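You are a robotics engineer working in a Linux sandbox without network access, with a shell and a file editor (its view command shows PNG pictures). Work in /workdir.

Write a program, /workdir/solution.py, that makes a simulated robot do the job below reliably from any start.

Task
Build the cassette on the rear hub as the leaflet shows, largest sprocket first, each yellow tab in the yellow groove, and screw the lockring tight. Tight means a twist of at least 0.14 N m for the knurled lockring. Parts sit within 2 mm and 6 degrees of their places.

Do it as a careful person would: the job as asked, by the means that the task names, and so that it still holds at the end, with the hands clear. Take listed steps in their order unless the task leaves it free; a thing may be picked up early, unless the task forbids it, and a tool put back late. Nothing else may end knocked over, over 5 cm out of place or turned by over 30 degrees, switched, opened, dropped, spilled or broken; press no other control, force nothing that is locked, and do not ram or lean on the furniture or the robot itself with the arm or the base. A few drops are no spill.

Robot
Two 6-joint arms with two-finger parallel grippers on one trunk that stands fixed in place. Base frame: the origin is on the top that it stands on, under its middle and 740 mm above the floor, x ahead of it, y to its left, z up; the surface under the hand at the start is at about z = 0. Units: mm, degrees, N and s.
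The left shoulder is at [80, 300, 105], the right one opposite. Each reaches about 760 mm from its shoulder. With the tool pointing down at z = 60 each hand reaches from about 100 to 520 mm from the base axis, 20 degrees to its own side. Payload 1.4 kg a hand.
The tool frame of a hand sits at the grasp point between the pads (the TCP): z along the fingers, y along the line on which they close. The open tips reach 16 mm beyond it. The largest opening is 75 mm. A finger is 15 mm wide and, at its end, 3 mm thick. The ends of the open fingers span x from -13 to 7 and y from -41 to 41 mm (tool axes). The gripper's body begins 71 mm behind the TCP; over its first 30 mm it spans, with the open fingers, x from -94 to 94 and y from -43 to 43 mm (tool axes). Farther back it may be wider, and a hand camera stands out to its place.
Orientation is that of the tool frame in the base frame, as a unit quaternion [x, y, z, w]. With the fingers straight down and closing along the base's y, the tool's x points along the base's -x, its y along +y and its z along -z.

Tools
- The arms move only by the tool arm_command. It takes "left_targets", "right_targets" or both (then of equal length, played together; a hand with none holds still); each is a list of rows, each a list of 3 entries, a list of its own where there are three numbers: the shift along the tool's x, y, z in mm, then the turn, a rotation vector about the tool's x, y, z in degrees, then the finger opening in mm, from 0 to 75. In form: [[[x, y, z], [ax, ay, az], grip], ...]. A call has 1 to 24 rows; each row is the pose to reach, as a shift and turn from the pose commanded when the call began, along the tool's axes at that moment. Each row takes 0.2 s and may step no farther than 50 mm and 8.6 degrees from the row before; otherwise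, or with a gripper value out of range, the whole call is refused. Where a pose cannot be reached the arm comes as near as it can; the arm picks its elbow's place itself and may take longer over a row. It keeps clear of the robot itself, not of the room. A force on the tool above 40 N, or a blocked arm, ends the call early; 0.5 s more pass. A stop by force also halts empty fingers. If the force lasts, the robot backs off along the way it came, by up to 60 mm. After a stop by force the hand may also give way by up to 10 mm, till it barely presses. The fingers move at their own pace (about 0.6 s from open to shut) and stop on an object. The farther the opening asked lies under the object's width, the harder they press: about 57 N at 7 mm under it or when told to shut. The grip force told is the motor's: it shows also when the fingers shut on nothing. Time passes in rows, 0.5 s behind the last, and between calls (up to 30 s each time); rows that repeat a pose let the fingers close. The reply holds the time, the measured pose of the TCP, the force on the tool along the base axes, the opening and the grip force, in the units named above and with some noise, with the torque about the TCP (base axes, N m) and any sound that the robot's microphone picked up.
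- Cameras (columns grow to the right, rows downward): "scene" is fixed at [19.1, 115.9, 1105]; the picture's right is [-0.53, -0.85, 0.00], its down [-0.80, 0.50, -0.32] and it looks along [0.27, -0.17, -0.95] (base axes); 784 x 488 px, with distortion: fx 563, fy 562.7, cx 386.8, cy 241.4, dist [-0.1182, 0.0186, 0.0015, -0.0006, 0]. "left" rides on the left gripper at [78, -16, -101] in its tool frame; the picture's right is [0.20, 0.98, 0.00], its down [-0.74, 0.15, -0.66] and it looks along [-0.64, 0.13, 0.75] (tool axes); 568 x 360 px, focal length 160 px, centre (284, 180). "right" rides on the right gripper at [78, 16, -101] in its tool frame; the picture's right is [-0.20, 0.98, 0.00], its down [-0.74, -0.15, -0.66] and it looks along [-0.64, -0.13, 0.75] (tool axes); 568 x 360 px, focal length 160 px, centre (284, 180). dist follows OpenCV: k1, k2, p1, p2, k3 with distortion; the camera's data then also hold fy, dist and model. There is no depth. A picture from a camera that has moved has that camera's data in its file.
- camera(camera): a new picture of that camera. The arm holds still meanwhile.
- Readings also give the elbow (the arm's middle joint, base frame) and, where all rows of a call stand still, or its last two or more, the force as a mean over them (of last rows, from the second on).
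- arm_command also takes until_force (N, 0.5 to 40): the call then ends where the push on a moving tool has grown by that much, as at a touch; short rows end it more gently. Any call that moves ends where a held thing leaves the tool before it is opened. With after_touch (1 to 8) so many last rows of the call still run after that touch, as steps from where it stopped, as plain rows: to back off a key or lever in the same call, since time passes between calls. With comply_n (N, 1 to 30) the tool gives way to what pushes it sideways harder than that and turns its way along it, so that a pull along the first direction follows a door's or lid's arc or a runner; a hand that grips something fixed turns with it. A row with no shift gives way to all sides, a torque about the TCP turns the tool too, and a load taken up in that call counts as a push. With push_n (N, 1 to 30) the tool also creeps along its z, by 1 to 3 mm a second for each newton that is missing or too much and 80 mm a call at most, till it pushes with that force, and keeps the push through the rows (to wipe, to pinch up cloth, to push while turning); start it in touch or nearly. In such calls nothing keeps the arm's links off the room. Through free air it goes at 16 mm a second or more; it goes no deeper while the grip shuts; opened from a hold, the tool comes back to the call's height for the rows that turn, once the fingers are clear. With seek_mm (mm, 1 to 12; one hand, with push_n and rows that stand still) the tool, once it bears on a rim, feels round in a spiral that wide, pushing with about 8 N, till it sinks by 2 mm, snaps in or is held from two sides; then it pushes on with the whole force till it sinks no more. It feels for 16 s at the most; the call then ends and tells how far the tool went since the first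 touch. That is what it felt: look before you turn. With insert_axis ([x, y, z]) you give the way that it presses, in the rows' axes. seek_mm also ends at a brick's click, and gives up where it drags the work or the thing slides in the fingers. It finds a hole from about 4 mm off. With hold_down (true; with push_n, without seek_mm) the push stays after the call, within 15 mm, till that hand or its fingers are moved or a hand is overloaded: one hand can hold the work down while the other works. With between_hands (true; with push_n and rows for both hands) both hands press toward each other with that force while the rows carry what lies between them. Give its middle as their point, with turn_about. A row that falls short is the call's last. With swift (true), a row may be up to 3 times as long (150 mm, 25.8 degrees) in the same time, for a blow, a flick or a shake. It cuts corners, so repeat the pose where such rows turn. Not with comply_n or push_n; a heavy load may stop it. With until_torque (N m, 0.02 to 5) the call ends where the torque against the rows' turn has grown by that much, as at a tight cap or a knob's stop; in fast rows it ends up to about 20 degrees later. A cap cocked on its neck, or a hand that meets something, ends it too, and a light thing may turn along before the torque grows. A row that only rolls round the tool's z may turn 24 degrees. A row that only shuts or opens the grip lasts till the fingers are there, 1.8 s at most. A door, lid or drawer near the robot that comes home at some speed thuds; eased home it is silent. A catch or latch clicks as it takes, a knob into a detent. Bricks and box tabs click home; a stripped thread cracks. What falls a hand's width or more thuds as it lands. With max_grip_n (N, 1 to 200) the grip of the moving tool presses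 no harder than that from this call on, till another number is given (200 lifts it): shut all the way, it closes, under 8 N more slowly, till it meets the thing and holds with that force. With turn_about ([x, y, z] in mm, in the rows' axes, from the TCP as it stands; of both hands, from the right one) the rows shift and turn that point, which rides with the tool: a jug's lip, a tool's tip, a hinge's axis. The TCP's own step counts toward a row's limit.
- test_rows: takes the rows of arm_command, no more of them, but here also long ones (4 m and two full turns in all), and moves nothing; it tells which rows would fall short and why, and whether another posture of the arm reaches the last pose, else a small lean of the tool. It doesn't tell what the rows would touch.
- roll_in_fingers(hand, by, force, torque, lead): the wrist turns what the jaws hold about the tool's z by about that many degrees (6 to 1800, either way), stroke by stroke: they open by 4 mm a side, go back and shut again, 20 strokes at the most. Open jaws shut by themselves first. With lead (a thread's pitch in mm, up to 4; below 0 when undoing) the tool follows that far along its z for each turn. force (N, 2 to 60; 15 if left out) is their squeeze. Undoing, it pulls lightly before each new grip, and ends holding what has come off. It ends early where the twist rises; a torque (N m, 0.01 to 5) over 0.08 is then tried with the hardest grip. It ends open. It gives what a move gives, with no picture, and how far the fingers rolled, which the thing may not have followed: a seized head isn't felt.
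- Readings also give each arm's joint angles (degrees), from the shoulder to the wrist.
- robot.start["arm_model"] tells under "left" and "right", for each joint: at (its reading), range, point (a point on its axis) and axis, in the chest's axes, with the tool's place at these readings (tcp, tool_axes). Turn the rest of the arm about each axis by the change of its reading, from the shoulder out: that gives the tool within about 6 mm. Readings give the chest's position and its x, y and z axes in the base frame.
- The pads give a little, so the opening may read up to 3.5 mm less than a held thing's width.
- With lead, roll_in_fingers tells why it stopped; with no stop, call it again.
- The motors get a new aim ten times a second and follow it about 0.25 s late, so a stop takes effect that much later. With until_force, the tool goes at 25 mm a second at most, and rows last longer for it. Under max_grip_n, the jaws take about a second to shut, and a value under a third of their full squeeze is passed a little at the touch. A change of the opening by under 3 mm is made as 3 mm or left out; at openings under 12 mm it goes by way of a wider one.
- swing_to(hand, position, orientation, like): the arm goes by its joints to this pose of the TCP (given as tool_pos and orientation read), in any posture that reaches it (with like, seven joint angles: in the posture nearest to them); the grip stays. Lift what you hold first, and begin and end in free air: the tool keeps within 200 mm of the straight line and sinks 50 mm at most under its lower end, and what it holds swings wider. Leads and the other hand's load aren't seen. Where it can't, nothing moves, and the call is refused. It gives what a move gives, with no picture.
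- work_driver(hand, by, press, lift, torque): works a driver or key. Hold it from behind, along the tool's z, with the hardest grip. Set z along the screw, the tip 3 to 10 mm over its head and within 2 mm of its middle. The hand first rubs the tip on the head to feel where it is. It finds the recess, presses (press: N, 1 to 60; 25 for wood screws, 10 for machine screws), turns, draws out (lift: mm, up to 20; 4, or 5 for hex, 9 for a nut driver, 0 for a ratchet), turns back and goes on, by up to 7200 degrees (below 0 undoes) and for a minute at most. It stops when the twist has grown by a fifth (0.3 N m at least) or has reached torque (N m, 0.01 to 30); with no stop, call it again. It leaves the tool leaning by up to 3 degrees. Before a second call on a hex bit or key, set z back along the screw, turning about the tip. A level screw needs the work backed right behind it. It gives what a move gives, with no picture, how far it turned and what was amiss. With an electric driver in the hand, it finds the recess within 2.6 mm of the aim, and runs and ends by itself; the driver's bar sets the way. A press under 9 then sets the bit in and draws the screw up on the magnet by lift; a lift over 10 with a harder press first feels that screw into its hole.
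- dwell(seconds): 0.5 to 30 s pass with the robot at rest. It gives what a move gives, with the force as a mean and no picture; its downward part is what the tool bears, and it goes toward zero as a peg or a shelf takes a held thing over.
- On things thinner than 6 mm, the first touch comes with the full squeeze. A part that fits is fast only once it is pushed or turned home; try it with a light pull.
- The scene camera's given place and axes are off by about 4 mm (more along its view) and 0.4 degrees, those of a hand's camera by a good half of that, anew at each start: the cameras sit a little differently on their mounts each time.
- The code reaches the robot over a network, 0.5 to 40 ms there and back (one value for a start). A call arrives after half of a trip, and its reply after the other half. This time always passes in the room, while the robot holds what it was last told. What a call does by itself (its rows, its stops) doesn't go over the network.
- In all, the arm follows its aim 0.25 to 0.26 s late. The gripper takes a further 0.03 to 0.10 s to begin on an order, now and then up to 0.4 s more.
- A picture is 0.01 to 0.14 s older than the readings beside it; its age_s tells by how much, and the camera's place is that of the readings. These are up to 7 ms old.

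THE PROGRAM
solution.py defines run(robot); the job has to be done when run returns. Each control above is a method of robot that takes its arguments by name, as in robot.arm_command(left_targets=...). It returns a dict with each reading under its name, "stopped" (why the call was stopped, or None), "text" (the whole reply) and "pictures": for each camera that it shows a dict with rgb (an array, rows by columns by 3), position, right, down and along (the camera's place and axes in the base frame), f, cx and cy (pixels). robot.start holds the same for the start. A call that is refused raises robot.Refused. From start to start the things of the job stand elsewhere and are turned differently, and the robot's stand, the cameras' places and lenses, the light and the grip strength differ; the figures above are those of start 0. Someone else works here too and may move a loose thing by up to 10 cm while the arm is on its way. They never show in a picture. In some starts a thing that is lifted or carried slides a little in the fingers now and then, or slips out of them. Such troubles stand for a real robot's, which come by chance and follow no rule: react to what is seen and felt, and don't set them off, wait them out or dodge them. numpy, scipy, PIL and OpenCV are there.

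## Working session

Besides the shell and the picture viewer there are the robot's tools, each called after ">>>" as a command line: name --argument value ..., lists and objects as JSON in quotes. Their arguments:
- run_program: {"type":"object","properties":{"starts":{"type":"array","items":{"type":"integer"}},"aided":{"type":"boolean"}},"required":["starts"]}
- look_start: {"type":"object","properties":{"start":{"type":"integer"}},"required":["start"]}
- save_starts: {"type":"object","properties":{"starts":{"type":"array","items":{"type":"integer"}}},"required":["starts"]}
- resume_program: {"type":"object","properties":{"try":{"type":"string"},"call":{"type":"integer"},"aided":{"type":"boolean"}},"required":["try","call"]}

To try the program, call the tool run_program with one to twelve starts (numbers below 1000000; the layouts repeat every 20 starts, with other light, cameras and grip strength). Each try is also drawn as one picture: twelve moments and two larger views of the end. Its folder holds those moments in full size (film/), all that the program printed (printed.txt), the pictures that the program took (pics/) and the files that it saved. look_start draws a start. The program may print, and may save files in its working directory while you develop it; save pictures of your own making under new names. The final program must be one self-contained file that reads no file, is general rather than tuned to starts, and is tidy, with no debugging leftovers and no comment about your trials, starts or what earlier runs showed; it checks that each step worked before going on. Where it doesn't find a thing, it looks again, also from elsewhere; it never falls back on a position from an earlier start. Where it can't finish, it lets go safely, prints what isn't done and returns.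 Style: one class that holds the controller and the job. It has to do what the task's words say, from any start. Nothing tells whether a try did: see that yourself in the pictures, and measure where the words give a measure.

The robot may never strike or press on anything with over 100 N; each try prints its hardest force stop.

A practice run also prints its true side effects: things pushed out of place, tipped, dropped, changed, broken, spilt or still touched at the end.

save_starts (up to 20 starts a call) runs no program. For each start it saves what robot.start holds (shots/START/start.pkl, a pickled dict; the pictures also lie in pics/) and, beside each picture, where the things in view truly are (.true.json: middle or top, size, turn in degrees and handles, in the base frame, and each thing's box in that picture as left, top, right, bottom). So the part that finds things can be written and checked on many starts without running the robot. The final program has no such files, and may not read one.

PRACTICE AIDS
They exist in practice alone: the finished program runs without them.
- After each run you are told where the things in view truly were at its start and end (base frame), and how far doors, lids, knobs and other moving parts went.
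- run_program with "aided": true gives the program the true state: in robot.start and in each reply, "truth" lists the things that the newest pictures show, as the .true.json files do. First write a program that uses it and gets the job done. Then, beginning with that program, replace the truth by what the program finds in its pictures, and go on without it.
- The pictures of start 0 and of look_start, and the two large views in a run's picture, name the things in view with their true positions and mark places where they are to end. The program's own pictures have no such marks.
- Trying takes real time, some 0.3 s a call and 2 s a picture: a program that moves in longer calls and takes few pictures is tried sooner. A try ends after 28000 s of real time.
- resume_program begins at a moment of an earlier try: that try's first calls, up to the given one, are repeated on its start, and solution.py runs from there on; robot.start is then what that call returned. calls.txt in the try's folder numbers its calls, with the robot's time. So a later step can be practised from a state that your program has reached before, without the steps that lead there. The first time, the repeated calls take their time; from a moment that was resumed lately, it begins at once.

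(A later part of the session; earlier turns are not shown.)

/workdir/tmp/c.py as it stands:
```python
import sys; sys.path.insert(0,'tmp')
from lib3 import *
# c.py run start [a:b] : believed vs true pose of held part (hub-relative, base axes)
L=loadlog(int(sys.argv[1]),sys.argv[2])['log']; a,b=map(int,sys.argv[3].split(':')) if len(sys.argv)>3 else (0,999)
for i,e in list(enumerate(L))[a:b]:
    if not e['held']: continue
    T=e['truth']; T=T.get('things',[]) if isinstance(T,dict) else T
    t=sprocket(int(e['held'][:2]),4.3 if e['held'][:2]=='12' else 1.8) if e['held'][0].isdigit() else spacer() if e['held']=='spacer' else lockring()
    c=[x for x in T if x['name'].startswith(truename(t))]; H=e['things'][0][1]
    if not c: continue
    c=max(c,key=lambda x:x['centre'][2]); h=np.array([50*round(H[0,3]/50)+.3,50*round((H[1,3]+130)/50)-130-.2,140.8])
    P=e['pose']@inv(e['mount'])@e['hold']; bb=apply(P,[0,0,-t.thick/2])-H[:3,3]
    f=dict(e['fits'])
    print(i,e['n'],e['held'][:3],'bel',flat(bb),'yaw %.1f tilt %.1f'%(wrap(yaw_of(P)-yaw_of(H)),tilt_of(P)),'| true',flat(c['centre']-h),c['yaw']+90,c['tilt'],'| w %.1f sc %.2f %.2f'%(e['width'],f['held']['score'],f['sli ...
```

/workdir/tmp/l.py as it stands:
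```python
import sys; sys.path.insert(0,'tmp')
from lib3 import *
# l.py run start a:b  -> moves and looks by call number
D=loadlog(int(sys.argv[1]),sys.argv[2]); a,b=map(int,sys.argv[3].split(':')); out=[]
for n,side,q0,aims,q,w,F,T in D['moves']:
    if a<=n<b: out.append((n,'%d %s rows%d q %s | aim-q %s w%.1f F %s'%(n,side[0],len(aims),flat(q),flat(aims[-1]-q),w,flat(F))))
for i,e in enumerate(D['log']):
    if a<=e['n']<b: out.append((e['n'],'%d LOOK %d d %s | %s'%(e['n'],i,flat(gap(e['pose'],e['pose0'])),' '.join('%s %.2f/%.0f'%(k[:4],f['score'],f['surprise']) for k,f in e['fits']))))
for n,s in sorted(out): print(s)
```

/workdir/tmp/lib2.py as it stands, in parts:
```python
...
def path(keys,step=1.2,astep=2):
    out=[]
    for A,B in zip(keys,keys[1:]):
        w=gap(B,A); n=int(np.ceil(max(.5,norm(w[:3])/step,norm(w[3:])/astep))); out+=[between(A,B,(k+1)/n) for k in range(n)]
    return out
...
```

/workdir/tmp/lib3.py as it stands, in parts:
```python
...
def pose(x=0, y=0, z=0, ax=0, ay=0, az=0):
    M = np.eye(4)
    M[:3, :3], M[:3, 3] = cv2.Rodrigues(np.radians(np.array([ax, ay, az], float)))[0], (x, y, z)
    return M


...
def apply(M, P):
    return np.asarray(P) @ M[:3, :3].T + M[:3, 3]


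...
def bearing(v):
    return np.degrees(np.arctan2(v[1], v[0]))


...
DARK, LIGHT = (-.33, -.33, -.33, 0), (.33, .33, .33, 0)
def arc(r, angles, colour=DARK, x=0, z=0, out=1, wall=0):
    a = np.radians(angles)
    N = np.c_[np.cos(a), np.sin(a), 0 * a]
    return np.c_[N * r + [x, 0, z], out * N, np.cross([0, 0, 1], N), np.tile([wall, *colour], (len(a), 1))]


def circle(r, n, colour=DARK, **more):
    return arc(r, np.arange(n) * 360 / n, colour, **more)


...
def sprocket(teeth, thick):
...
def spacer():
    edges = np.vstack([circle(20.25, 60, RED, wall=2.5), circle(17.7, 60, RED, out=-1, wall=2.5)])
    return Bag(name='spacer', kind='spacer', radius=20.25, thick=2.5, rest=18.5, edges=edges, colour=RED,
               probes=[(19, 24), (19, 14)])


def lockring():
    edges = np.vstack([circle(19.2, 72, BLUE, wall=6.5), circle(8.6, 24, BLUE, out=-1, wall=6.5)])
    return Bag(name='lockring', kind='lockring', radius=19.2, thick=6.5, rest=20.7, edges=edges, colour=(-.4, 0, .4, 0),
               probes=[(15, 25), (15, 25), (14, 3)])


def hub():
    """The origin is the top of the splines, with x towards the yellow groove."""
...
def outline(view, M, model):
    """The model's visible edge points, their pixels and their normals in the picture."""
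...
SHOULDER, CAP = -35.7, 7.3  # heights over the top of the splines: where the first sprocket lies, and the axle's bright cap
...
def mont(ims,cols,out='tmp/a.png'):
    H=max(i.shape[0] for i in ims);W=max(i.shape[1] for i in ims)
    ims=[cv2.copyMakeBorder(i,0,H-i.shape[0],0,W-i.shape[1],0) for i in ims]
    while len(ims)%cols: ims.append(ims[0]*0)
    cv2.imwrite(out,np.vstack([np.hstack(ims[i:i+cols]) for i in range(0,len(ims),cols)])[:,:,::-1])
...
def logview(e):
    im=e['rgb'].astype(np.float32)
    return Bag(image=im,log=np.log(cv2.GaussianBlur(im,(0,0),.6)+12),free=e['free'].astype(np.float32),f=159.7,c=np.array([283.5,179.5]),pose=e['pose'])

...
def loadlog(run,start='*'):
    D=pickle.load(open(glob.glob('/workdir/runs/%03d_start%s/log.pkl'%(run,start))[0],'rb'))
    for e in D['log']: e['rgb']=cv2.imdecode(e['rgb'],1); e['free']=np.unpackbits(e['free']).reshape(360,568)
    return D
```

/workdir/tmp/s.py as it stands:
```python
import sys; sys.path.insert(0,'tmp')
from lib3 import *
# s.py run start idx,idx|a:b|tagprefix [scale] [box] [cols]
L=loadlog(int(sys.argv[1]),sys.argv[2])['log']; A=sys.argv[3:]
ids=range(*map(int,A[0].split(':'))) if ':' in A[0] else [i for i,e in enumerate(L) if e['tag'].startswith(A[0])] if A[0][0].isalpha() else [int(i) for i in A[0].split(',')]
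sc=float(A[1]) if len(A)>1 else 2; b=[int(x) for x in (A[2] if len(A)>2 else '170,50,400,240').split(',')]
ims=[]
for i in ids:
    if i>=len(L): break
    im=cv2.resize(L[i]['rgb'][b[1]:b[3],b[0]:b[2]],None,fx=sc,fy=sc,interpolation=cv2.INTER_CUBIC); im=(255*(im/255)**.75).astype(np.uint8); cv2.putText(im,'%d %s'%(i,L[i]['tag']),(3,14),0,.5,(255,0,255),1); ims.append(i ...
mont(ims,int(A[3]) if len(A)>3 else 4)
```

>>> run_program --starts '[1,3,6,4]' --aided true

```text
start 1: the program ran to its end; ended at 253 s after 143 calls; force stops 0; side effects: none; picture: runs/043_start1/film.png
truly, at the start (base frame, mm): twenty eight tooth sprocket middle [425.0, 285.0, 17.0], turned -82.0 degrees; cassette spacer middle [226.0, 194.0, 17.0], turned -90.0 degrees; twenty six tooth sprocket middle [428.0, -348.0, 17.0], turned -104.0 degrees; cassette spacer middle [226.0, 119.0, 17.0], turned -90.0 degrees; twenty four tooth sprocket middle [435.0, 140.0, 17.0], turned -85.0 degrees; cassette spacer middle [226.0, 44.0, 17.0], turned -90.0 degrees; twenty two tooth sprocket middle [438.0, -210.0, 17.0], turned -73.0 degrees; cassette spacer middle [226.0, -31.0, 17.0], turned -90.0 degrees; twenty tooth sprocket middle [285.0, 300.0, 17.0], turned -99.0 degrees; cassette spacer middle [226.0, -106.0, 17.0], turned -90.0 degrees; eighteen tooth sprocket middle [295.0, -365.0, 17.0], turned -78.0 degrees; cassette spacer middle [226.0, -181.0, 17.0], turned -90.0 degrees; sixteen tooth sprocket middle [310.0, 185.0, 17.0], turned -96.0 degrees; cassette spacer middle [226.0, -256.0, 17.0], turned -90.0 degrees; fourteen tooth sprocket middle [320.0, -258.0, 17.0], turned -106.0 degrees; twelve tooth sprocket middle [320.0, 92.0, 18.0], turned -80.0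 degrees
truly, at the end (base frame, mm): twenty eight tooth sprocket middle [350.0, -30.0, 106.0], turned -90.0 degrees; cassette spacer middle [350.0, -30.0, 108.0], turned -119.0 degrees; twenty six tooth sprocket middle [428.0, -348.0, 17.0], turned -104.0 degrees; cassette spacer middle [226.0, 119.0, 17.0], turned -90.0 degrees; twenty four tooth sprocket middle [435.0, 140.0, 17.0], turned -85.0 degrees; cassette spacer middle [226.0, 44.0, 17.0], turned -90.0 degrees; twenty two tooth sprocket middle [438.0, -210.0, 17.0], turned -73.0 degrees; cassette spacer middle [226.0, -31.0, 17.0], turned -90.0 degrees; twenty tooth sprocket middle [285.0, 300.0, 17.0], turned -99.0 degrees; cassette spacer middle [226.0, -106.0, 17.0], turned -90.0 degrees; eighteen tooth sprocket middle [295.0, -365.0, 17.0], turned -78.0 degrees; cassette spacer middle [226.0, -181.0, 17.0], turned -90.0 degrees; sixteen tooth sprocket middle [310.0, 185.0, 17.0], turned -96.0 degrees; cassette spacer middle [226.0, -256.0, 17.0], turned -90.0 degrees; fourteen tooth sprocket middle [320.0, -258.0, 17.0], turned -106.0 degrees; twelve tooth sprocket middle [320.0, 92.0, 18.0], turned -80.0 degrees
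# 48 28-tooth sprocket ('left', 14, 30) 422.6 287.4 17.8
 grip w-1.7 p1.4; hooked -0.3 -1.0 0.8 -0.5 6.7 0.5 p0.8; released 20 [([350.0, -30.0, 106.0], -90.0, 0)] want 106.0
# 80 spacer ('left', 14, -20) 225.1 195.8 18.5
 grip w-1.4 p2.2; hooked 0.2 -0.3 -7.8 0.1 0.8 -0.0 p2.2; released 28 [([350.0, -30.0, 108.0], -119.0, 0)] want 108.2
lost
TROUBLE lost

start 3: the program ran to its end; ended at 278 s after 201 calls; force stops 0; side effects: cog is still touched; picture: runs/043_start3/film.png
truly, at the start (base frame, mm): twenty eight tooth sprocket middle [425.0, 185.0, 17.0], turned -82.0 degrees; cassette spacer middle [226.0, 94.0, 17.0], turned -90.0 degrees; twenty six tooth sprocket middle [428.0, -448.0, 17.0], turned -104.0 degrees; cassette spacer middle [226.0, 19.0, 17.0], turned -90.0 degrees; twenty four tooth sprocket middle [435.0, 40.0, 17.0], turned -85.0 degrees; cassette spacer middle [226.0, -56.0, 17.0], turned -90.0 degrees; twenty two tooth sprocket middle [438.0, -310.0, 17.0], turned -73.0 degrees; cassette spacer middle [226.0, -131.0, 17.0], turned -90.0 degrees; twenty tooth sprocket middle [285.0, 200.0, 17.0], turned -99.0 degrees; cassette spacer middle [226.0, -206.0, 17.0], turned -90.0 degrees; eighteen tooth sprocket middle [295.0, -465.0, 17.0], turned -78.0 degrees; cassette spacer middle [226.0, -281.0, 17.0], turned -90.0 degrees; sixteen tooth sprocket middle [310.0, 85.0, 17.0], turned -96.0 degrees; cassette spacer middle [226.0, -356.0, 17.0], turned -90.0 degrees; fourteen tooth sprocket middle [320.0, -358.0, 17.0], turned -106.0 degrees; twelve tooth sprocket middle [320.0, -8.0, 18.0], turned -80.0 degrees
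truly, at the end (base frame, mm): twenty eight tooth sprocket middle [351.0, -130.0, 106.0], turned -90.0 degrees; cassette spacer middle [351.0, -131.0, 108.0], turned -99.0 degrees; twenty six tooth sprocket middle [348.0, -130.0, 147.0], turned -91.0 degrees; cassette spacer middle [226.0, 19.0, 17.0], turned -90.0 degrees; twenty four tooth sprocket middle [435.0, 40.0, 17.0], turned -85.0 degrees; cassette spacer middle [226.0, -56.0, 17.0], turned -90.0 degrees; twenty two tooth sprocket middle [438.0, -310.0, 17.0], turned -73.0 degrees; cassette spacer middle [226.0, -131.0, 17.0], turned -90.0 degrees; twenty tooth sprocket middle [285.0, 200.0, 17.0], turned -99.0 degrees; cassette spacer middle [226.0, -206.0, 17.0], turned -90.0 degrees; eighteen tooth sprocket middle [295.0, -465.0, 17.0], turned -78.0 degrees; cassette spacer middle [226.0, -281.0, 17.0], turned -90.0 degrees; sixteen tooth sprocket middle [310.0, 85.0, 17.0], turned -96.0 degrees; cassette spacer middle [226.0, -356.0, 17.0], turned -90.0 degrees; fourteen tooth sprocket middle [320.0, -358.0, 17.0], turned -106.0 degrees; twelve tooth sprocket middle [320.0, -8.0, 18.0], turned -80.0 degrees
# 32 28-tooth sprocket ('left', 30, 40) 425.3 174.3 17.8
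 grip w-1.0 p0.9; hooked 0.5 0.8 0.9 -5.8 5.0 0.6 p-0.2; hooked 0.1 -0.1 -0.5 -0.1 6.4 -0.5 p-0.3; released 18 [([350.0, -130.0, 106.0], -90.0, 0)] want 106.0
# 84 spacer ('right', 14, 40) 223.0 90.2 18.5
 grip w-1.4 p3.1; hooked 0.6 -0.2 -6.0 0.3 -0.1 0.1 p3.3; released 26 [([350.0, -131.0, 108.0], -99.0, 0)] want 108.2
# 125 26-tooth sprocket ('right', 14, -60) 407.1 -463.4 17.8
 grip w-1.1 p2.5; hooked -1.2 -0.0 2.0 -0.5 7.0 -0.5 p2.1; hooked -2.5 0.1 2.2 0.7 6.7 -0.8 p2.3; hooked -3.4 0.0 2.3 -0.4 7.2 -0.4 p2.1; hooked -3.4 -0.1 2.5 -0.1 6.8 -0.6 p2.3; hooked -3.0 0.5 2.3 -0.1 6.7 -0.4 p2.3;hook
TROUBLE hook

start 6: the program ran to its end; ended at 189 s after 112 calls; force stops 0; side effects: none; picture: runs/043_start6/film.png
truly, at the start (base frame, mm): twenty eight tooth sprocket middle [425.0, 235.0, 17.0], turned -82.0 degrees; cassette spacer middle [226.0, 144.0, 17.0], turned -90.0 degrees; twenty six tooth sprocket middle [428.0, -398.0, 17.0], turned -104.0 degrees; cassette spacer middle [226.0, 69.0, 17.0], turned -90.0 degrees; twenty four tooth sprocket middle [435.0, 90.0, 17.0], turned -85.0 degrees; cassette spacer middle [226.0, -6.0, 17.0], turned -90.0 degrees; twenty two tooth sprocket middle [438.0, -260.0, 17.0], turned -73.0 degrees; cassette spacer middle [226.0, -81.0, 17.0], turned -90.0 degrees; twenty tooth sprocket middle [285.0, 250.0, 17.0], turned -99.0 degrees; cassette spacer middle [226.0, -156.0, 17.0], turned -90.0 degrees; eighteen tooth sprocket middle [295.0, -415.0, 17.0], turned -78.0 degrees; cassette spacer middle [226.0, -231.0, 17.0], turned -90.0 degrees; sixteen tooth sprocket middle [310.0, 135.0, 17.0], turned -96.0 degrees; cassette spacer middle [226.0, -306.0, 17.0], turned -90.0 degrees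; fourteen tooth sprocket middle [320.0, -308.0, 17.0], turned -106.0 degrees; twelve tooth sprocket middle [320.0, 42.0, 18.0], turned -80.0 degrees
truly, at the end (base frame, mm): twenty eight tooth sprocket middle [347.0, -77.0, 138.0], turned -109.0 degrees; cassette spacer middle [226.0, 144.0, 17.0], turned -90.0 degrees; twenty six tooth sprocket middle [428.0, -398.0, 17.0], turned -104.0 degrees; cassette spacer middle [226.0, 69.0, 17.0], turned -90.0 degrees; twenty four tooth sprocket middle [435.0, 90.0, 17.0], turned -85.0 degrees; cassette spacer middle [226.0, -6.0, 17.0], turned -90.0 degrees; twenty two tooth sprocket middle [438.0, -260.0, 17.0], turned -73.0 degrees; cassette spacer middle [226.0, -81.0, 17.0], turned -90.0 degrees; twenty tooth sprocket middle [285.0, 250.0, 17.0], turned -99.0 degrees; cassette spacer middle [226.0, -156.0, 17.0], turned -90.0 degrees; eighteen tooth sprocket middle [295.0, -415.0, 17.0], turned -78.0 degrees; cassette spacer middle [226.0, -231.0, 17.0], turned -90.0 degrees; sixteen tooth sprocket middle [310.0, 135.0, 17.0], turned -96.0 degrees; cassette spacer middle [226.0, -306.0, 17.0], turned -90.0 degrees; fourteen tooth sprocket middle [320.0, -308.0, 17.0], turned -106.0 degrees; twelve tooth sprocket middle [320.0, 42.0, 18.0], turned -80.0 degrees
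# 29 28-tooth sprocket ('left', 20, 40) 422.6 238.0 17.8
 grip w-1.2 p0.2;the grip was not good
# 42 28-tooth sprocket ('left', 20, 40) 423.7 236.9 17.9
 grip w-0.6 p1.1; hooked 1.2 -0.4 -0.0 0.1 6.3 0.0 p-1.6;  STOP 77 stopped in row 4 (left hand): the held thing left the tool; the commanded pose is now the measured one
it slipped out of the fingers
lost
TROUBLE lost

start 4: the program ran to its end; ended at 735 s after 561 calls; force stops 0; side effects: none; picture: runs/043_start4/film.png
truly, at the start (base frame, mm): twenty eight tooth sprocket middle [375.0, 285.0, 17.0], turned -82.0 degrees; cassette spacer middle [176.0, 194.0, 17.0], turned -90.0 degrees; twenty six tooth sprocket middle [378.0, -348.0, 17.0], turned -104.0 degrees; cassette spacer middle [176.0, 119.0, 17.0], turned -90.0 degrees; twenty four tooth sprocket middle [385.0, 140.0, 17.0], turned -85.0 degrees; cassette spacer middle [176.0, 44.0, 17.0], turned -90.0 degrees; twenty two tooth sprocket middle [388.0, -210.0, 17.0], turned -73.0 degrees; cassette spacer middle [176.0, -31.0, 17.0], turned -90.0 degrees; twenty tooth sprocket middle [235.0, 300.0, 17.0], turned -99.0 degrees; cassette spacer middle [176.0, -106.0, 17.0], turned -90.0 degrees; eighteen tooth sprocket middle [245.0, -365.0, 17.0], turned -78.0 degrees; cassette spacer middle [176.0, -181.0, 17.0], turned -90.0 degrees; sixteen tooth sprocket middle [260.0, 185.0, 17.0], turned -96.0 degrees; cassette spacer middle [176.0, -256.0, 17.0], turned -90.0 degrees; fourteen tooth sprocket middle [270.0, -258.0, 17.0], turned -106.0 degrees; twelve tooth sprocket middle [270.0, 92.0, 18.0], turned -80.0 degrees
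truly, at the end (base frame, mm): twenty eight tooth sprocket middle [301.0, -30.0, 106.0], turned -90.0 degrees; twenty six tooth sprocket middle [301.0, -30.0, 110.0], turned -90.0 degrees; twenty four tooth sprocket middle [301.0, -30.0, 114.0], turned -90.0 degrees; twenty two tooth sprocket middle [301.0, -30.0, 119.0], turned -90.0 degrees; twenty tooth sprocket middle [301.0, -30.0, 123.0], turned -90.0 degrees; eighteen tooth sprocket middle [301.0, -30.0, 127.0], turned -90.0 degrees; sixteen tooth sprocket middle [301.0, -30.0, 131.0], turned -90.0 degrees; fourteen tooth sprocket middle [301.0, -30.0, 136.0], turned -90.0 degrees; twelve tooth sprocket middle [302.0, -31.0, 143.0], turned -89.0 degrees; knurled lockring middle [239.0, -132.0, 15.0], turned 48.0 degrees; rear hub middle [301.0, -30.0, 79.0], turned -90.0 degrees; cassette board middle [300.0, -30.0, 8.0], turned -90.0 degrees; cassette leaflet middle [577.0, -7.0, 133.0], turned -91.0 degrees; green plug middle [352.0, -630.0, 7.0], turned -90.0 degrees; green lead middle [236.0, -660.0, 3.0]; green plug middle [352.0, -690.0, 7.0], turned -90.0 degrees
.8
 grip w-1.4 p1.5; hooked -0.2 -0.1 0.7 0.3 7.0 0.1 p1.1; released 32 [([300.0, -30.0, 110.0], -90.0, 0)] want 110.3
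# 123 spacer ('left', 14, -40) 168.6 121.2 18.5
 grip w-1.4 p3.1; hooked 0.6 0.3 -6.9 -0.3 0.4 -0.2 p3.0; released 40 [([300.0, -31.0, 112.0], -104.0, 0)] want 112.5
# 155 24-tooth sprocket ('left', 14, 30) 378.4 137.8 17.9
 grip w-1.2 p1.7; hooked -0.6 -1.3 1.3 -0.6 6.5 1.1 p1.6; released 48 [([300.0, -30.0, 115.0], -90.0, 0)] want 114.6
# 183 spacer ('left', 14, -40) 167.9 45.7 18.5
 grip w-1.4 p2.5; hooked 0.3 0.0 -6.5 -0.4 -0.2 -0.3 p2.5; released 56 [([300.0, -31.0, 117.0], -105.0, 0)] want 116.8
# 217 22-tooth sprocket ('right', 14, -30) 375.3 -213.5 17.8
 grip w-1.3 p0.8; hooked 1.1 0.1 -0.1 0.6 6.9 -0.4 p0.9; hooked 1.3 0.4 0.3 0.4 6.9 -0.3 p0.9; hooked 0.7 0.2 0.1 0.0 6.5 -0.3 p0.9; released 68 [([301.0, -30.0, 119.0], -90.0, 0)] want 118.9
# 271 spacer ('right', 20, 10) 165.5 -29.6 18.5
 grip w-0.9 p2.2; hooked -0.5 -1.0 -5.0 0.7 5.6 0.4 p3.6; released 76 [([301.0, -31.0, 121.0], -45.0, 0)] want 121.1
# 301 20-tooth sprocket ('left', 14, 30) 230.8 300.3 17.9
 grip w-1.4 p0.6; hooked -0.6 -1.0 1.2 -0.2 6.5 0.7 p0.8; released 84 [([301.0, -30.0, 123.0], -90.0, 0)] want 123.2
# 332 spacer ('right', 14, 40) 164.7 -104.8 18.6
 grip w-1.4 p2.4; hooked 0.7 -0.1 -6.7 -0.4 -0.4 -0.0 p2.6; released 92 [([301.0, -30.0, 125.0], -82.0, 0)] want 125.4
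# 361 18-tooth sprocket ('right', 14, -30) 228.7 -366.3 17.9
 grip w-1.3 p1.7; hooked -0.5 0.4 1.0 0.1 6.7 -0.3 p1.7; released 100 [([301.0, -30.0, 127.0], -90.0, 0)] want 127.5
# 391 spacer ('right', 14, 10) 163.2 -179.6 18.6
 grip w-0.7 p1.9; hooked 0.6 -0.2 -2.6 -0.0 0.4 0.0 p2.1; released 108 [([301.0, -31.0, 129.0], -50.0, 0)] want 129.7
# 419 16-tooth sprocket ('left', 14, -20) 253.9 184.6 17.8
 grip w-2.2 p2.0; hooked 0.4 0.1 -0.7 -0.3 1.1 0.4 p2.3; hooked -0.4 0.1 -8.6 -1.0 0.3 0.1 p2.8; released 118 [([301.0, -30.0, 132.0], -90.0, 0)] want 131.8
# 467 spacer ('right', 10, -30) 161.3 -255.0 18.5
 grip w-0.7 p2.8; hooked -0.2 0.1 -4.2 0.9 0.2 0.1 p2.9; released 126 [([302.0, -30.0, 134.0], -10.0, 0)] want 134.0
# 496 14-tooth sprocket ('right', 14, 10) 255.2 -259.9 18.0
 grip w-1.5 p1.8; hooked -0.5 0.0 -5.3 0.1 1.3 -0.0 p2.2; released 134 [([301.0, -30.0, 136.0], -90.0, 0)] want 136.1
# 529 12-tooth sprocket ('left', 14, -20) 263.0 91.4 20.4
 grip w-2.0 p0.7; hooked -4.0 -0.4 -3.0 -0.2 0.8 0.7 p0.3; released 142 [([302.0, -31.0, 143.0], -89.0, 1)] want 139.2
not seated
TROUBLE not seated
```

```bash
cd /workdir && python tmp/c.py 43 6; python tmp/l.py 43 6 42:80 | cut -c1-170; python tmp/s.py 43 6 9:19 2 170,50,400,240 5
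```

```text
16 55 28- bel -3.8 4.4 13.7 yaw -3.7 tilt 21.1 | true -4.3 5.2 14.2 -2.0 21 | w 40.0 sc 0.37 0.75 slid 2.3 -1.1 -2.0 -3.5 1.7 -1.0
17 58 28- bel -4.7 -3.4 11.3 yaw -0.1 tilt 20.5 | true -5.3 -3.8 11.2 1.0 20 | w 40.0 sc 0.71 0.71 slid -0.0 0.0 0.0 -0.0 -0.0 0.0
18 69 28- bel -1.4 -0.1 0.9 yaw 0.0 tilt 6.3 | true -1.3 0.2 1.2 0.0 6 | w 40.0 sc 0.66 0.66 slid 0.0 -0.1 0.1 0.0 -0.0 -0.0
19 72 28- bel -3.0 2.8 6.4 yaw 0.5 tilt 19.7 | true -3.3 3.2 6.2 1.0 20 | w 40.0 sc 0.75 0.75 slid -0.0 0.0 -0.0 -0.0 -0.0 -0.0
43 l rows5 q 4.4 18.3 92.3 51.1 79.0 -31.2 | aim-q 0.2 -0.9 -0.5 0.3 0.3 0.4 w56.0 F -0.4 0.8 -1.5
44 LOOK 12 d -0.0 -0.5 -0.1 -0.0 0.1 -0.2 | 28-t 0.91/4 24-t 0.73/1 16-t 0.90/1 12-t 0.80/2
45 l rows5 q 3.7 19.8 99.6 43.4 78.6 -31.6 | aim-q -0.1 0.8 0.3 -0.3 -0.3 -0.1 w56.0 F 0.2 -0.3 -0.3
46 LOOK 13 d 0.5 -0.3 0.6 -0.0 -0.1 0.1 | 28-t 0.83/1 24-t 0.69/1 16-t 0.80/0 12-t 0.80/1
47 l rows3 q 3.7 20.5 101.3 41.0 78.7 -31.3 | aim-q -0.0 0.9 0.2 -0.3 -0.1 0.2 w56.0 F 0.1 -0.4 1.4
48 LOOK 14 d 0.4 0.1 -0.1 0.1 -0.0 -0.1 | 28-t 0.82/1 24-t 0.62/0 16-t 0.72/1
49 l rows1 q 3.8 20.5 101.2 41.1 78.7 -31.3 | aim-q -0.0 0.0 -0.0 -0.0 -0.0 0.1 w56.0 F 0.4 -0.7 0.3
50 l rows6 q 3.8 20.4 101.3 41.0 78.5 -31.5 | aim-q -0.0 0.1 -0.1 0.1 0.2 0.3 w42.6 F -0.7 1.1 1.5
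51 LOOK 15 d 0.2 0.0 -0.0 0.1 0.0 0.0 | 28-t 0.82/1 24-t 0.63/0 16-t 0.73/1
52 l rows4 q 3.9 19.9 99.1 44.5 78.7 -31.3 | aim-q -0.1 -1.3 -0.7 0.2 -0.2 -0.1 w40.0 F 0.4 0.8 -1.7
53 l rows20 q 47.7 41.6 33.2 85.9 87.0 -1.2 | aim-q 0.1 0.9 -1.8 0.4 -0.1 0.2 w40.0 F 2.1 -1.4 0.4
54 l rows6 q 56.0 36.2 44.0 73.9 108.8 1.8 | aim-q 0.3 -1.3 -0.2 -0.7 0.9 0.6 w40.0 F 0.6 -2.9 0.1
55 LOOK 16 d 2.7 0.6 -4.4 1.0 0.2 -0.1 | held 0.37/13 slid 0.75/4 hub 1.00/0 26-t 0.53/0 14-t 0.75/0 lock 1.00/2 18-t 0.59/1
56 l rows4 q 55.6 31.1 53.2 66.2 108.1 4.6 | aim-q -0.3 -1.8 0.7 -1.5 -0.2 0.7 w40.0 F 1.3 -2.3 0.9
57 l rows2 q 56.2 29.6 56.6 63.3 108.6 5.3 | aim-q 0.1 -1.5 0.5 -1.4 0.1 0.5 w40.0 F 0.6 -2.5 0.3
58 LOOK 17 d -1.5 -0.4 0.2 0.2 -0.1 -0.2 | held 0.71/0 slid 0.71/0 hub 0.97/1 lock 0.99/1 24-t 0.71/4 14-t 0.75/0 26-t 0.50/0 18-t 0.60/1
59 l rows3 q 56.3 29.9 56.9 62.4 109.1 5.5 | aim-q -0.1 0.8 -0.7 -0.5 0.2 0.1 w40.0 F 0.1 1.7 -1.4
60 l rows3 q 56.3 29.7 57.0 63.1 109.1 5.5 | aim-q -0.1 -1.5 -0.5 0.0 0.3 -0.2 w40.0 F 0.5 -2.6 0.0
61 l rows1 q 56.2 29.8 57.1 63.1 108.9 5.5 | aim-q 0.1 -0.5 -0.4 -0.5 0.2 0.2 w40.0 F -0.5 0.8 -1.0
62 l rows3 q 56.2 29.6 57.1 62.9 109.1 5.4 | aim-q -0.0 -1.4 -0.4 -1.1 0.4 -0.3 w40.0 F -0.6 1.5 -2.1
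63 l rows1 q 56.2 29.6 57.1 62.9 109.1 5.5 | aim-q -0.1 -0.4 -0.4 -0.5 0.0 0.2 w40.0 F -0.8 1.5 -2.5
64 l rows4 q 56.2 30.3 57.5 62.6 109.0 5.4 | aim-q -0.0 0.8 -0.7 -0.2 0.2 0.2 w40.0 F -1.3 0.9 0.6
65 l rows4 q 55.4 30.9 57.0 63.3 108.3 5.2 | aim-q -1.4 0.9 -1.1 -0.4 1.7 -0.9 w40.0 F -4.2 0.9 -0.9
66 l rows10 q 54.9 28.9 60.1 61.0 107.6 6.4 | aim-q -1.0 -1.2 0.2 -0.6 2.9 -0.0 w40.0 F -0.9 -1.7 -1.3
67 l rows7 q 54.9 30.7 57.2 63.2 107.2 4.8 | aim-q -1.1 0.3 0.3 -1.2 2.7 -0.7 w40.0 F -4.2 1.4 -0.4
68 l rows7 q 49.5 36.8 46.6 71.6 94.0 5.6 | aim-q -1.1 0.5 0.1 -1.1 1.6 -0.2 w40.0 F -4.4 1.6 -2.4
69 LOOK 18 d -2.8 -1.4 2.0 -0.2 -0.1 -0.1 | held 0.66/0 slid 0.66/0 24-t 0.88/1 hub 0.98/2 26-t 0.47/0 18-t 0.59/0 14-t 0.73/0
70 l rows9 q 55.3 30.8 55.5 64.6 108.0 5.2 | aim-q 0.1 -1.2 -0.1 -0.9 0.5 -0.3 w40.0 F 1.4 -1.8 0.5
71 l rows1 q 55.3 29.6 57.5 63.6 108.1 5.7 | aim-q 0.3 -1.6 0.6 -1.4 0.5 0.2 w40.0 F 2.4 -3.4 1.3
72 LOOK 19 d 1.6 1.6 -1.8 0.3 0.0 0.4 | held 0.75/0 slid 0.75/0 hub 0.94/2 24-t 0.85/0 lock 0.99/1 14-t 0.76/0 26-t 0.52/0 18-t 0.59/0
73 l rows3 q 55.4 28.9 58.0 62.7 107.6 5.3 | aim-q -0.1 -1.2 -0.8 -0.7 -0.4 -0.4 w40.0 F -0.2 -0.1 -3.2
74 l rows3 q 55.4 29.1 57.8 63.0 107.5 5.1 | aim-q -0.0 0.7 -0.1 -0.1 -0.5 -0.3 w40.0 F 0.0 -1.0 0.0
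75 l rows1 q 55.3 29.1 58.0 63.0 107.4 5.2 | aim-q 0.1 -0.3 -0.4 -0.5 0.1 -0.2 w40.0 F -0.3 2.1 -2.0
76 l rows4 q 55.4 29.7 58.1 62.9 107.5 5.1 | aim-q -0.1 0.7 -0.4 -0.4 -0.0 0.0 w40.0 F -1.7 3.6 -3.2
78 l rows21 q -31.9 -9.2 94.4 86.5 90.1 4.4 | aim-q -0.4 0.4 -0.5 0.0 -0.4 -0.6 w34.2 F -0.8 -0.9 -1.6
79 r rows4 q -31.4 -9.3 95.8 85.6 90.5 1.5 | aim-q -0.2 0.0 0.3 -0.1 0.0 -0.3 w75.0 F -0.3 0.0 0.2
```

View /workdir/tmp/a.png

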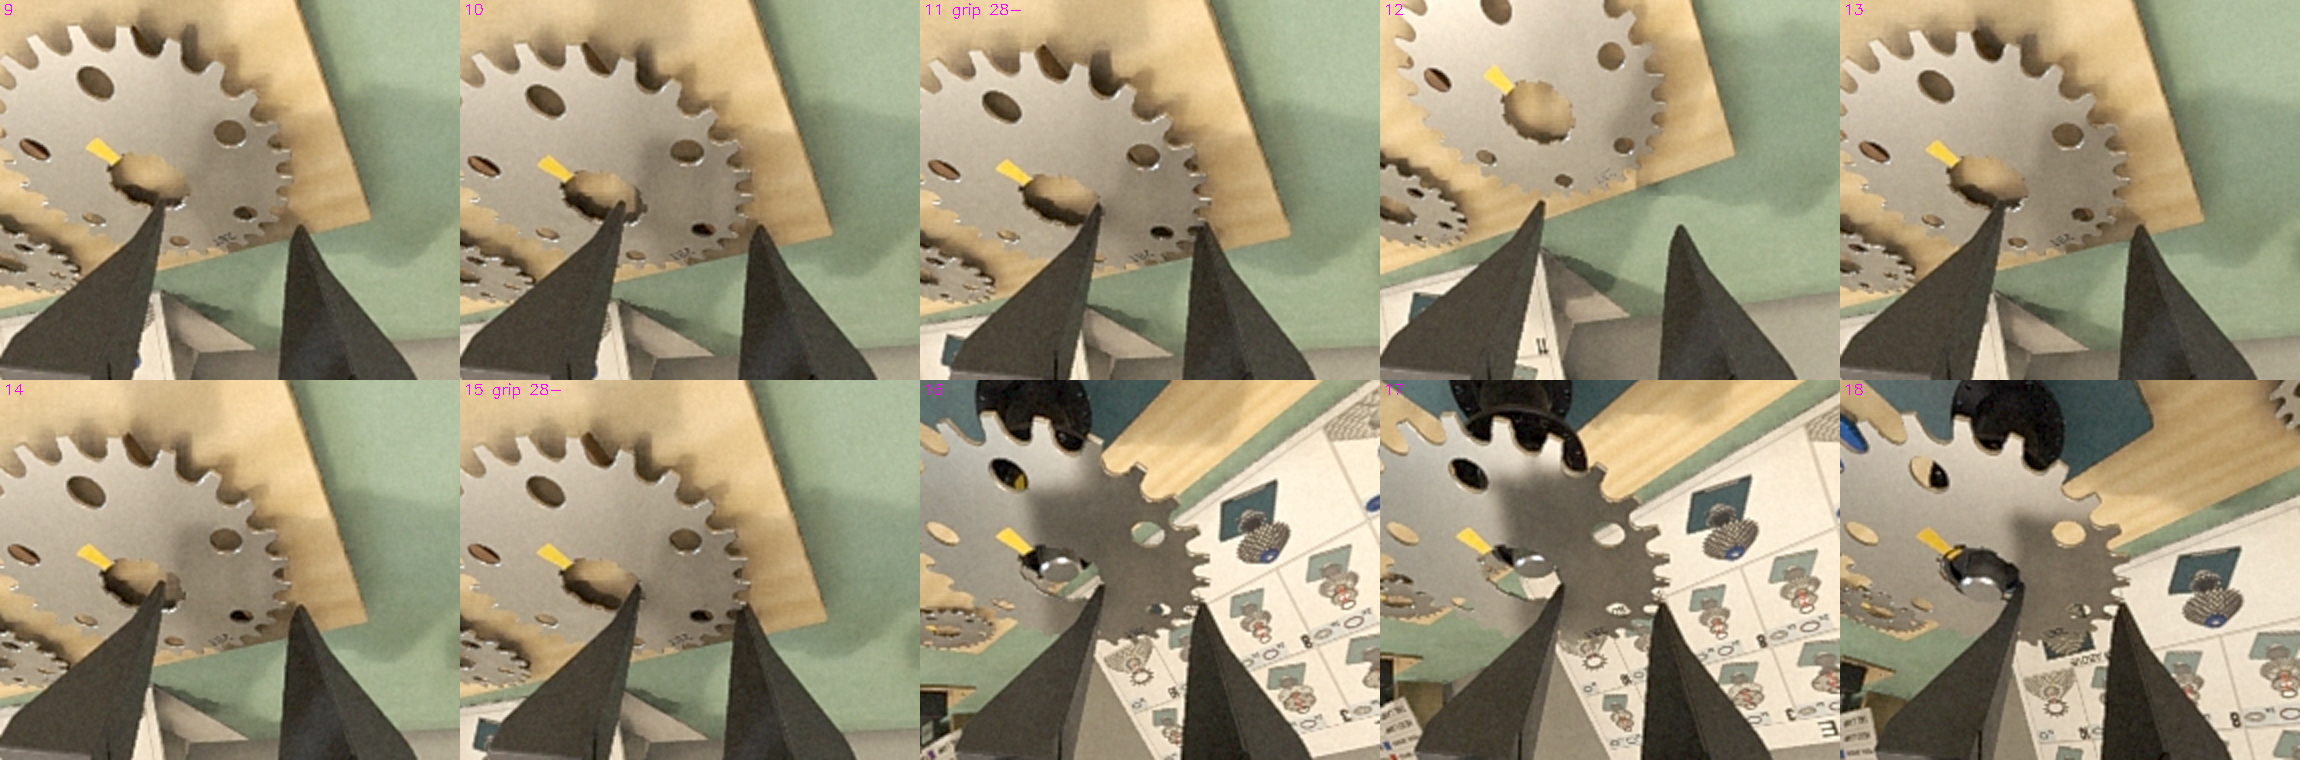

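```bash
cd /workdir && python tmp/c.py 43 4 58:70 | cut -c1-130; python tmp/c.py 43 4 110:143| cut -c1-130; python tmp/s.py 43 4 63,65,67,138,139,140,141,142 2.4 170,70,400,240 4
```

```text
61 232 22- bel -2.5 -3.4 25.2 yaw 0.3 tilt 19.4 | true -3.3 -2.8 25.2 -1.0 20 | w 29.7 sc 0.62 0.62 slid 0.0 0.1 0.1 0.1 -0.0 0.0
62 235 22- bel -5.4 -1.0 7.4 yaw -0.2 tilt 20.0 | true -6.3 -0.8 7.2 -1.0 21 | w 29.7 sc 0.70 0.70 slid 0.1 0.2 0.2 0.0 -0.1 0.0
63 243 22- bel -1.2 0.4 0.8 yaw -0.4 tilt 6.8 | true -1.3 0.2 1.2 0.0 7 | w 29.7 sc 0.69 0.69 slid 0.0 -0.0 -0.0 0.0 0.0 0.0
64 246 22- bel -1.1 0.5 8.4 yaw -0.3 tilt 19.6 | true -0.3 0.2 8.2 -1.0 20 | w 29.7 sc 0.69 0.68 slid -0.0 -0.0 -0.0 -0.0 0.0 -0.0
65 256 22- bel -1.4 0.2 1.2 yaw -0.3 tilt 6.8 | true -1.3 1.2 1.2 0.0 7 | w 29.7 sc 0.69 0.69 slid -0.0 -0.0 -0.0 0.0 0.0 -0.0
66 259 22- bel -3.2 -2.7 8.8 yaw -0.4 tilt 20.0 | true -2.3 -2.8 8.2 -1.0 20 | w 29.7 sc 0.69 0.69 slid 0.0 0.1 0.1 0.0 -0.0 0.0
67 267 22- bel -0.8 0.1 1.0 yaw -0.3 tilt 6.3 | true -0.3 0.2 1.2 0.0 7 | w 29.7 sc 0.69 0.69 slid -0.0 -0.1 -0.1 -0.0 0.0 0.0
113 436 16- bel -4.1 -1.2 23.8 yaw -0.2 tilt 12.9 | true -3.3 -1.8 23.2 -1.0 13 | w 67.4 sc 0.81 0.81 slid 1.0 -0.2 0.9 0.0 -0.2 0
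114 439 16- bel -3.2 -2.3 8.8 yaw -0.5 tilt 13.6 | true -4.3 -1.8 7.2 -1.0 15 | w 67.4 sc 0.74 0.74 slid 0.5 -0.0 0.5 0.3 -0.3 -0.
115 448 16- bel -0.4 -0.0 0.2 yaw 0.4 tilt 0.9 | true -0.3 0.2 1.2 0.0 2 | w 67.4 sc 0.84 0.84 slid 0.5 -0.1 0.4 -0.1 -0.1 0.0
116 451 16- bel -0.4 4.0 9.8 yaw 0.4 tilt 13.6 | true -0.3 4.2 8.2 0.0 15 | w 67.4 sc 0.76 0.75 slid 1.1 -0.3 1.0 0.1 -0.3 -0.0
117 459 16- bel 0.3 -0.2 -7.7 yaw 0.1 tilt 0.8 | true 0.7 0.2 -7.8 0.0 1 | w 67.4 sc 0.79 0.80 slid 0.5 -0.1 0.5 -0.3 -0.0 0.1
123 482 spa bel -3.0 -3.6 26.8 yaw -102.7 tilt 13.9 | true -2.3 -3.8 28.2 80.0 13 | w 39.8 sc 0.98 0.98 slid -0.8 0.6 1.1 -0.2 1.0
124 485 spa bel -0.4 -4.7 8.8 yaw -103.1 tilt 14.0 | true 0.7 -4.8 10.2 80.0 13 | w 39.8 sc 0.94 0.95 slid -0.4 0.3 0.5 -0.1 0.4 0
125 492 spa bel 0.1 0.1 -3.0 yaw -103.0 tilt 0.8 | true 1.7 0.2 -2.8 81.0 1 | w 39.8 sc 0.80 0.81 slid -0.0 0.2 0.1 -0.8 0.3 0.4
131 511 14- bel -3.7 -4.5 25.5 yaw 0.5 tilt 12.6 | true -1.3 -3.8 25.2 1.0 13 | w 60.0 sc 0.80 0.80 slid 0.1 -0.1 0.1 0.2 0.1 -0.0
132 514 14- bel -0.1 -2.3 9.2 yaw 0.2 tilt 13.4 | true -1.3 -2.8 8.2 1.0 15 | w 60.0 sc 0.81 0.80 slid 1.1 0.1 1.0 -0.1 -0.4 0.0
133 525 14- bel 0.4 0.1 -4.4 yaw -0.0 tilt 1.0 | true 0.7 0.2 -3.8 0.0 1 | w 60.0 sc 0.81 0.82 slid 1.5 0.2 1.4 -0.3 -0.2 -0.1
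139 546 12- bel 0.1 -3.2 23.7 yaw -1.0 tilt 9.8 | true -2.3 -2.8 26.2 -1.0 10 | w 51.5 sc 0.65 0.64 slid 0.2 0.0 0.2 0.8 -0.0 -0.2
140 549 12- bel -5.7 -1.1 9.3 yaw -0.5 tilt 9.6 | true -8.3 -0.8 12.2 -1.0 10 | w 51.5 sc 0.61 0.61 slid 0.7 -0.2 1.0 -1.0 -1.2 -0
141 558 12- bel 3.9 -1.1 -0.8 yaw 0.7 tilt 0.6 | true 1.7 -0.8 2.2 1.0 1 | w 51.5 sc 0.80 0.81 slid 1.7 -0.3 1.7 -0.5 -0.6 0.1
```

View /workdir/tmp/a.png

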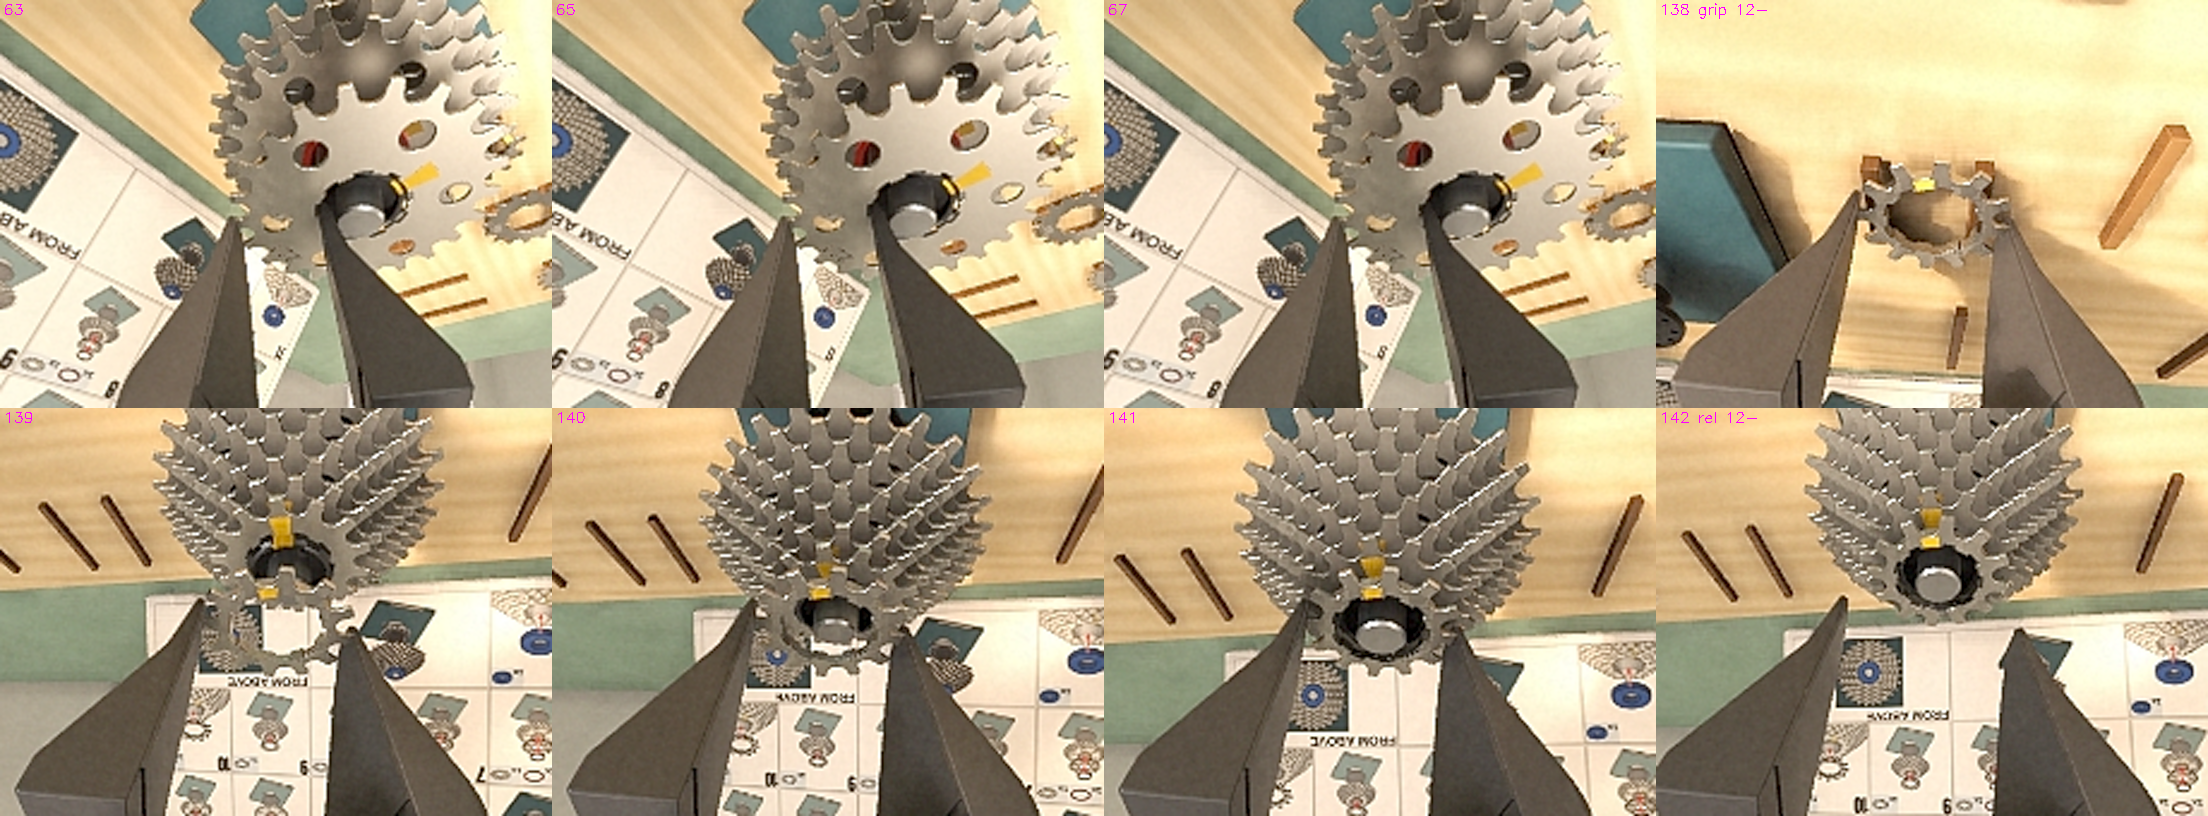

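```bash
cd /workdir && python tmp/l.py 43 4 496:562 | grep LOOK | cut -c1-170; cat > tmp/ov3.py <<'E'
import sys; sys.path.insert(0,'tmp')
from lib3 import *
# ov3.py run start ids : overlay believed hub (all edges), held part
L=loadlog(int(sys.argv[1]),sys.argv[2])['log']; sc=float(sys.argv[4]) if len(sys.argv)>4 else 4
b=[int(x) for x in (sys.argv[5] if len(sys.argv)>5 else '210,70,360,210').split(',')]
def model(n): return sprocket(int(n[:2]),4.3 if n[:2]=='12' else 1.8) if n[0].isdigit() else spacer() if n=='spacer' else lockring() if n=='lockring' else hub()
ims=[]
for i in map(int,sys.argv[3].split(',')):
    e=L[i]; v=logview(e); im=cv2.resize((255*(v.image/255)**.75).astype(np.uint8),None,fx=sc,fy=sc,interpolation=cv2.INTER_CUBIC)
    def dots(M,rows,col):
        for u in (outline(v,M,rows)[1]+.5)*sc-.5: cv2.circle(im,tuple(int(round(k)) for k in u.clip(-9999,9999)),1,col,-1)
    H=e['things'][0][1]; front=bearing(apply(inv(H),e['pose'][:3,3]))
    dots(inv(e['pose'])@H,np.vstack([hub().edges,arc(8.5,front+np.arange(-84,85,6),LIGHT,z=CAP)]),(0,255,0))
    if e['held']: dots(inv(e['mount'])@e['hold'],model(e['held']).edges,(255,0,255))
    for n,seat in e['stack'][-1:]: dots(inv(e['pose'])@H@pose(z=seat),model(n).edges,(0,255,255))
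    for n,M in e['things'][1:]:
        if M is not None and M[2,3]<100: dots(inv(e['pose'])@M,model(n).edges,(255,0,0))
    ims.append(im[int(b[1]*sc):int(b[3]*sc),int(b[0]*sc):int(b[2]*sc)])
mont(ims,int(sys.argv[6]) if len(sys.argv)>6 else 3)
E
python tmp/ov3.py 43 4 138,139,141 5 210,70,360,210
```

```text
498 LOOK 127 d 2.8 1.9 2.4 0.1 -0.6 -0.1 | 14-t 0.90/0 lock 1.00/2
500 LOOK 128 d 0.9 0.6 0.1 0.0 0.1 -0.2 | 14-t 0.91/0 lock 0.96/2
502 LOOK 129 d 0.2 -0.0 -0.2 -0.1 0.0 -0.1 | 14-t 0.94/1 lock 0.96/2
507 LOOK 130 d -0.0 0.1 -0.0 0.0 0.1 0.0 | 14-t 0.93/1 lock 0.95/1
511 LOOK 131 d -2.7 -4.7 -0.6 -0.6 0.4 0.1 | held 0.80/1 slid 0.80/0 12-t 0.80/0 hub 1.00/1
514 LOOK 132 d 3.7 1.8 3.4 -0.3 0.9 0.3 | held 0.81/0 slid 0.80/0 hub 0.97/5 12-t 0.79/4 lock 1.00/11
525 LOOK 133 d -2.3 -0.0 -3.0 0.1 -0.8 0.5 | held 0.81/0 slid 0.82/0 hub 1.00/2 12-t 0.84/5 lock 1.00/6
528 LOOK 134 d -0.0 -0.9 -0.1 0.1 0.0 0.0 | hub 0.99/1 12-t 0.85/3 lock 1.00/1
532 LOOK 135 d -0.9 2.0 0.6 -0.3 -0.1 0.3 | 12-t 0.82/0 lock 0.89/1
534 LOOK 136 d 0.2 0.7 -0.3 -0.0 -0.2 0.0 | 12-t 0.78/1
536 LOOK 137 d 0.1 0.5 -0.4 -0.0 -0.3 0.0 | 12-t 0.79/1
542 LOOK 138 d -0.2 -0.1 0.2 -0.1 0.1 -0.0 | 12-t 0.83/1
546 LOOK 139 d 2.1 -2.6 -4.0 0.6 0.8 -0.0 | held 0.65/1 slid 0.64/0 lock 1.00/1 hub 1.00/5
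549 LOOK 140 d -0.4 -0.0 0.4 0.0 0.1 -0.1 | held 0.61/0 slid 0.61/0 hub 0.92/1 lock 1.00/0
558 LOOK 141 d -0.1 -0.3 0.1 -0.1 -0.1 -0.1 | held 0.80/0 slid 0.81/1 hub 1.00/0 lock 1.00/1
561 LOOK 142 d 0.1 -0.1 -0.0 0.0 0.0 0.1 | hub 0.75/0 lock 1.00/1
```

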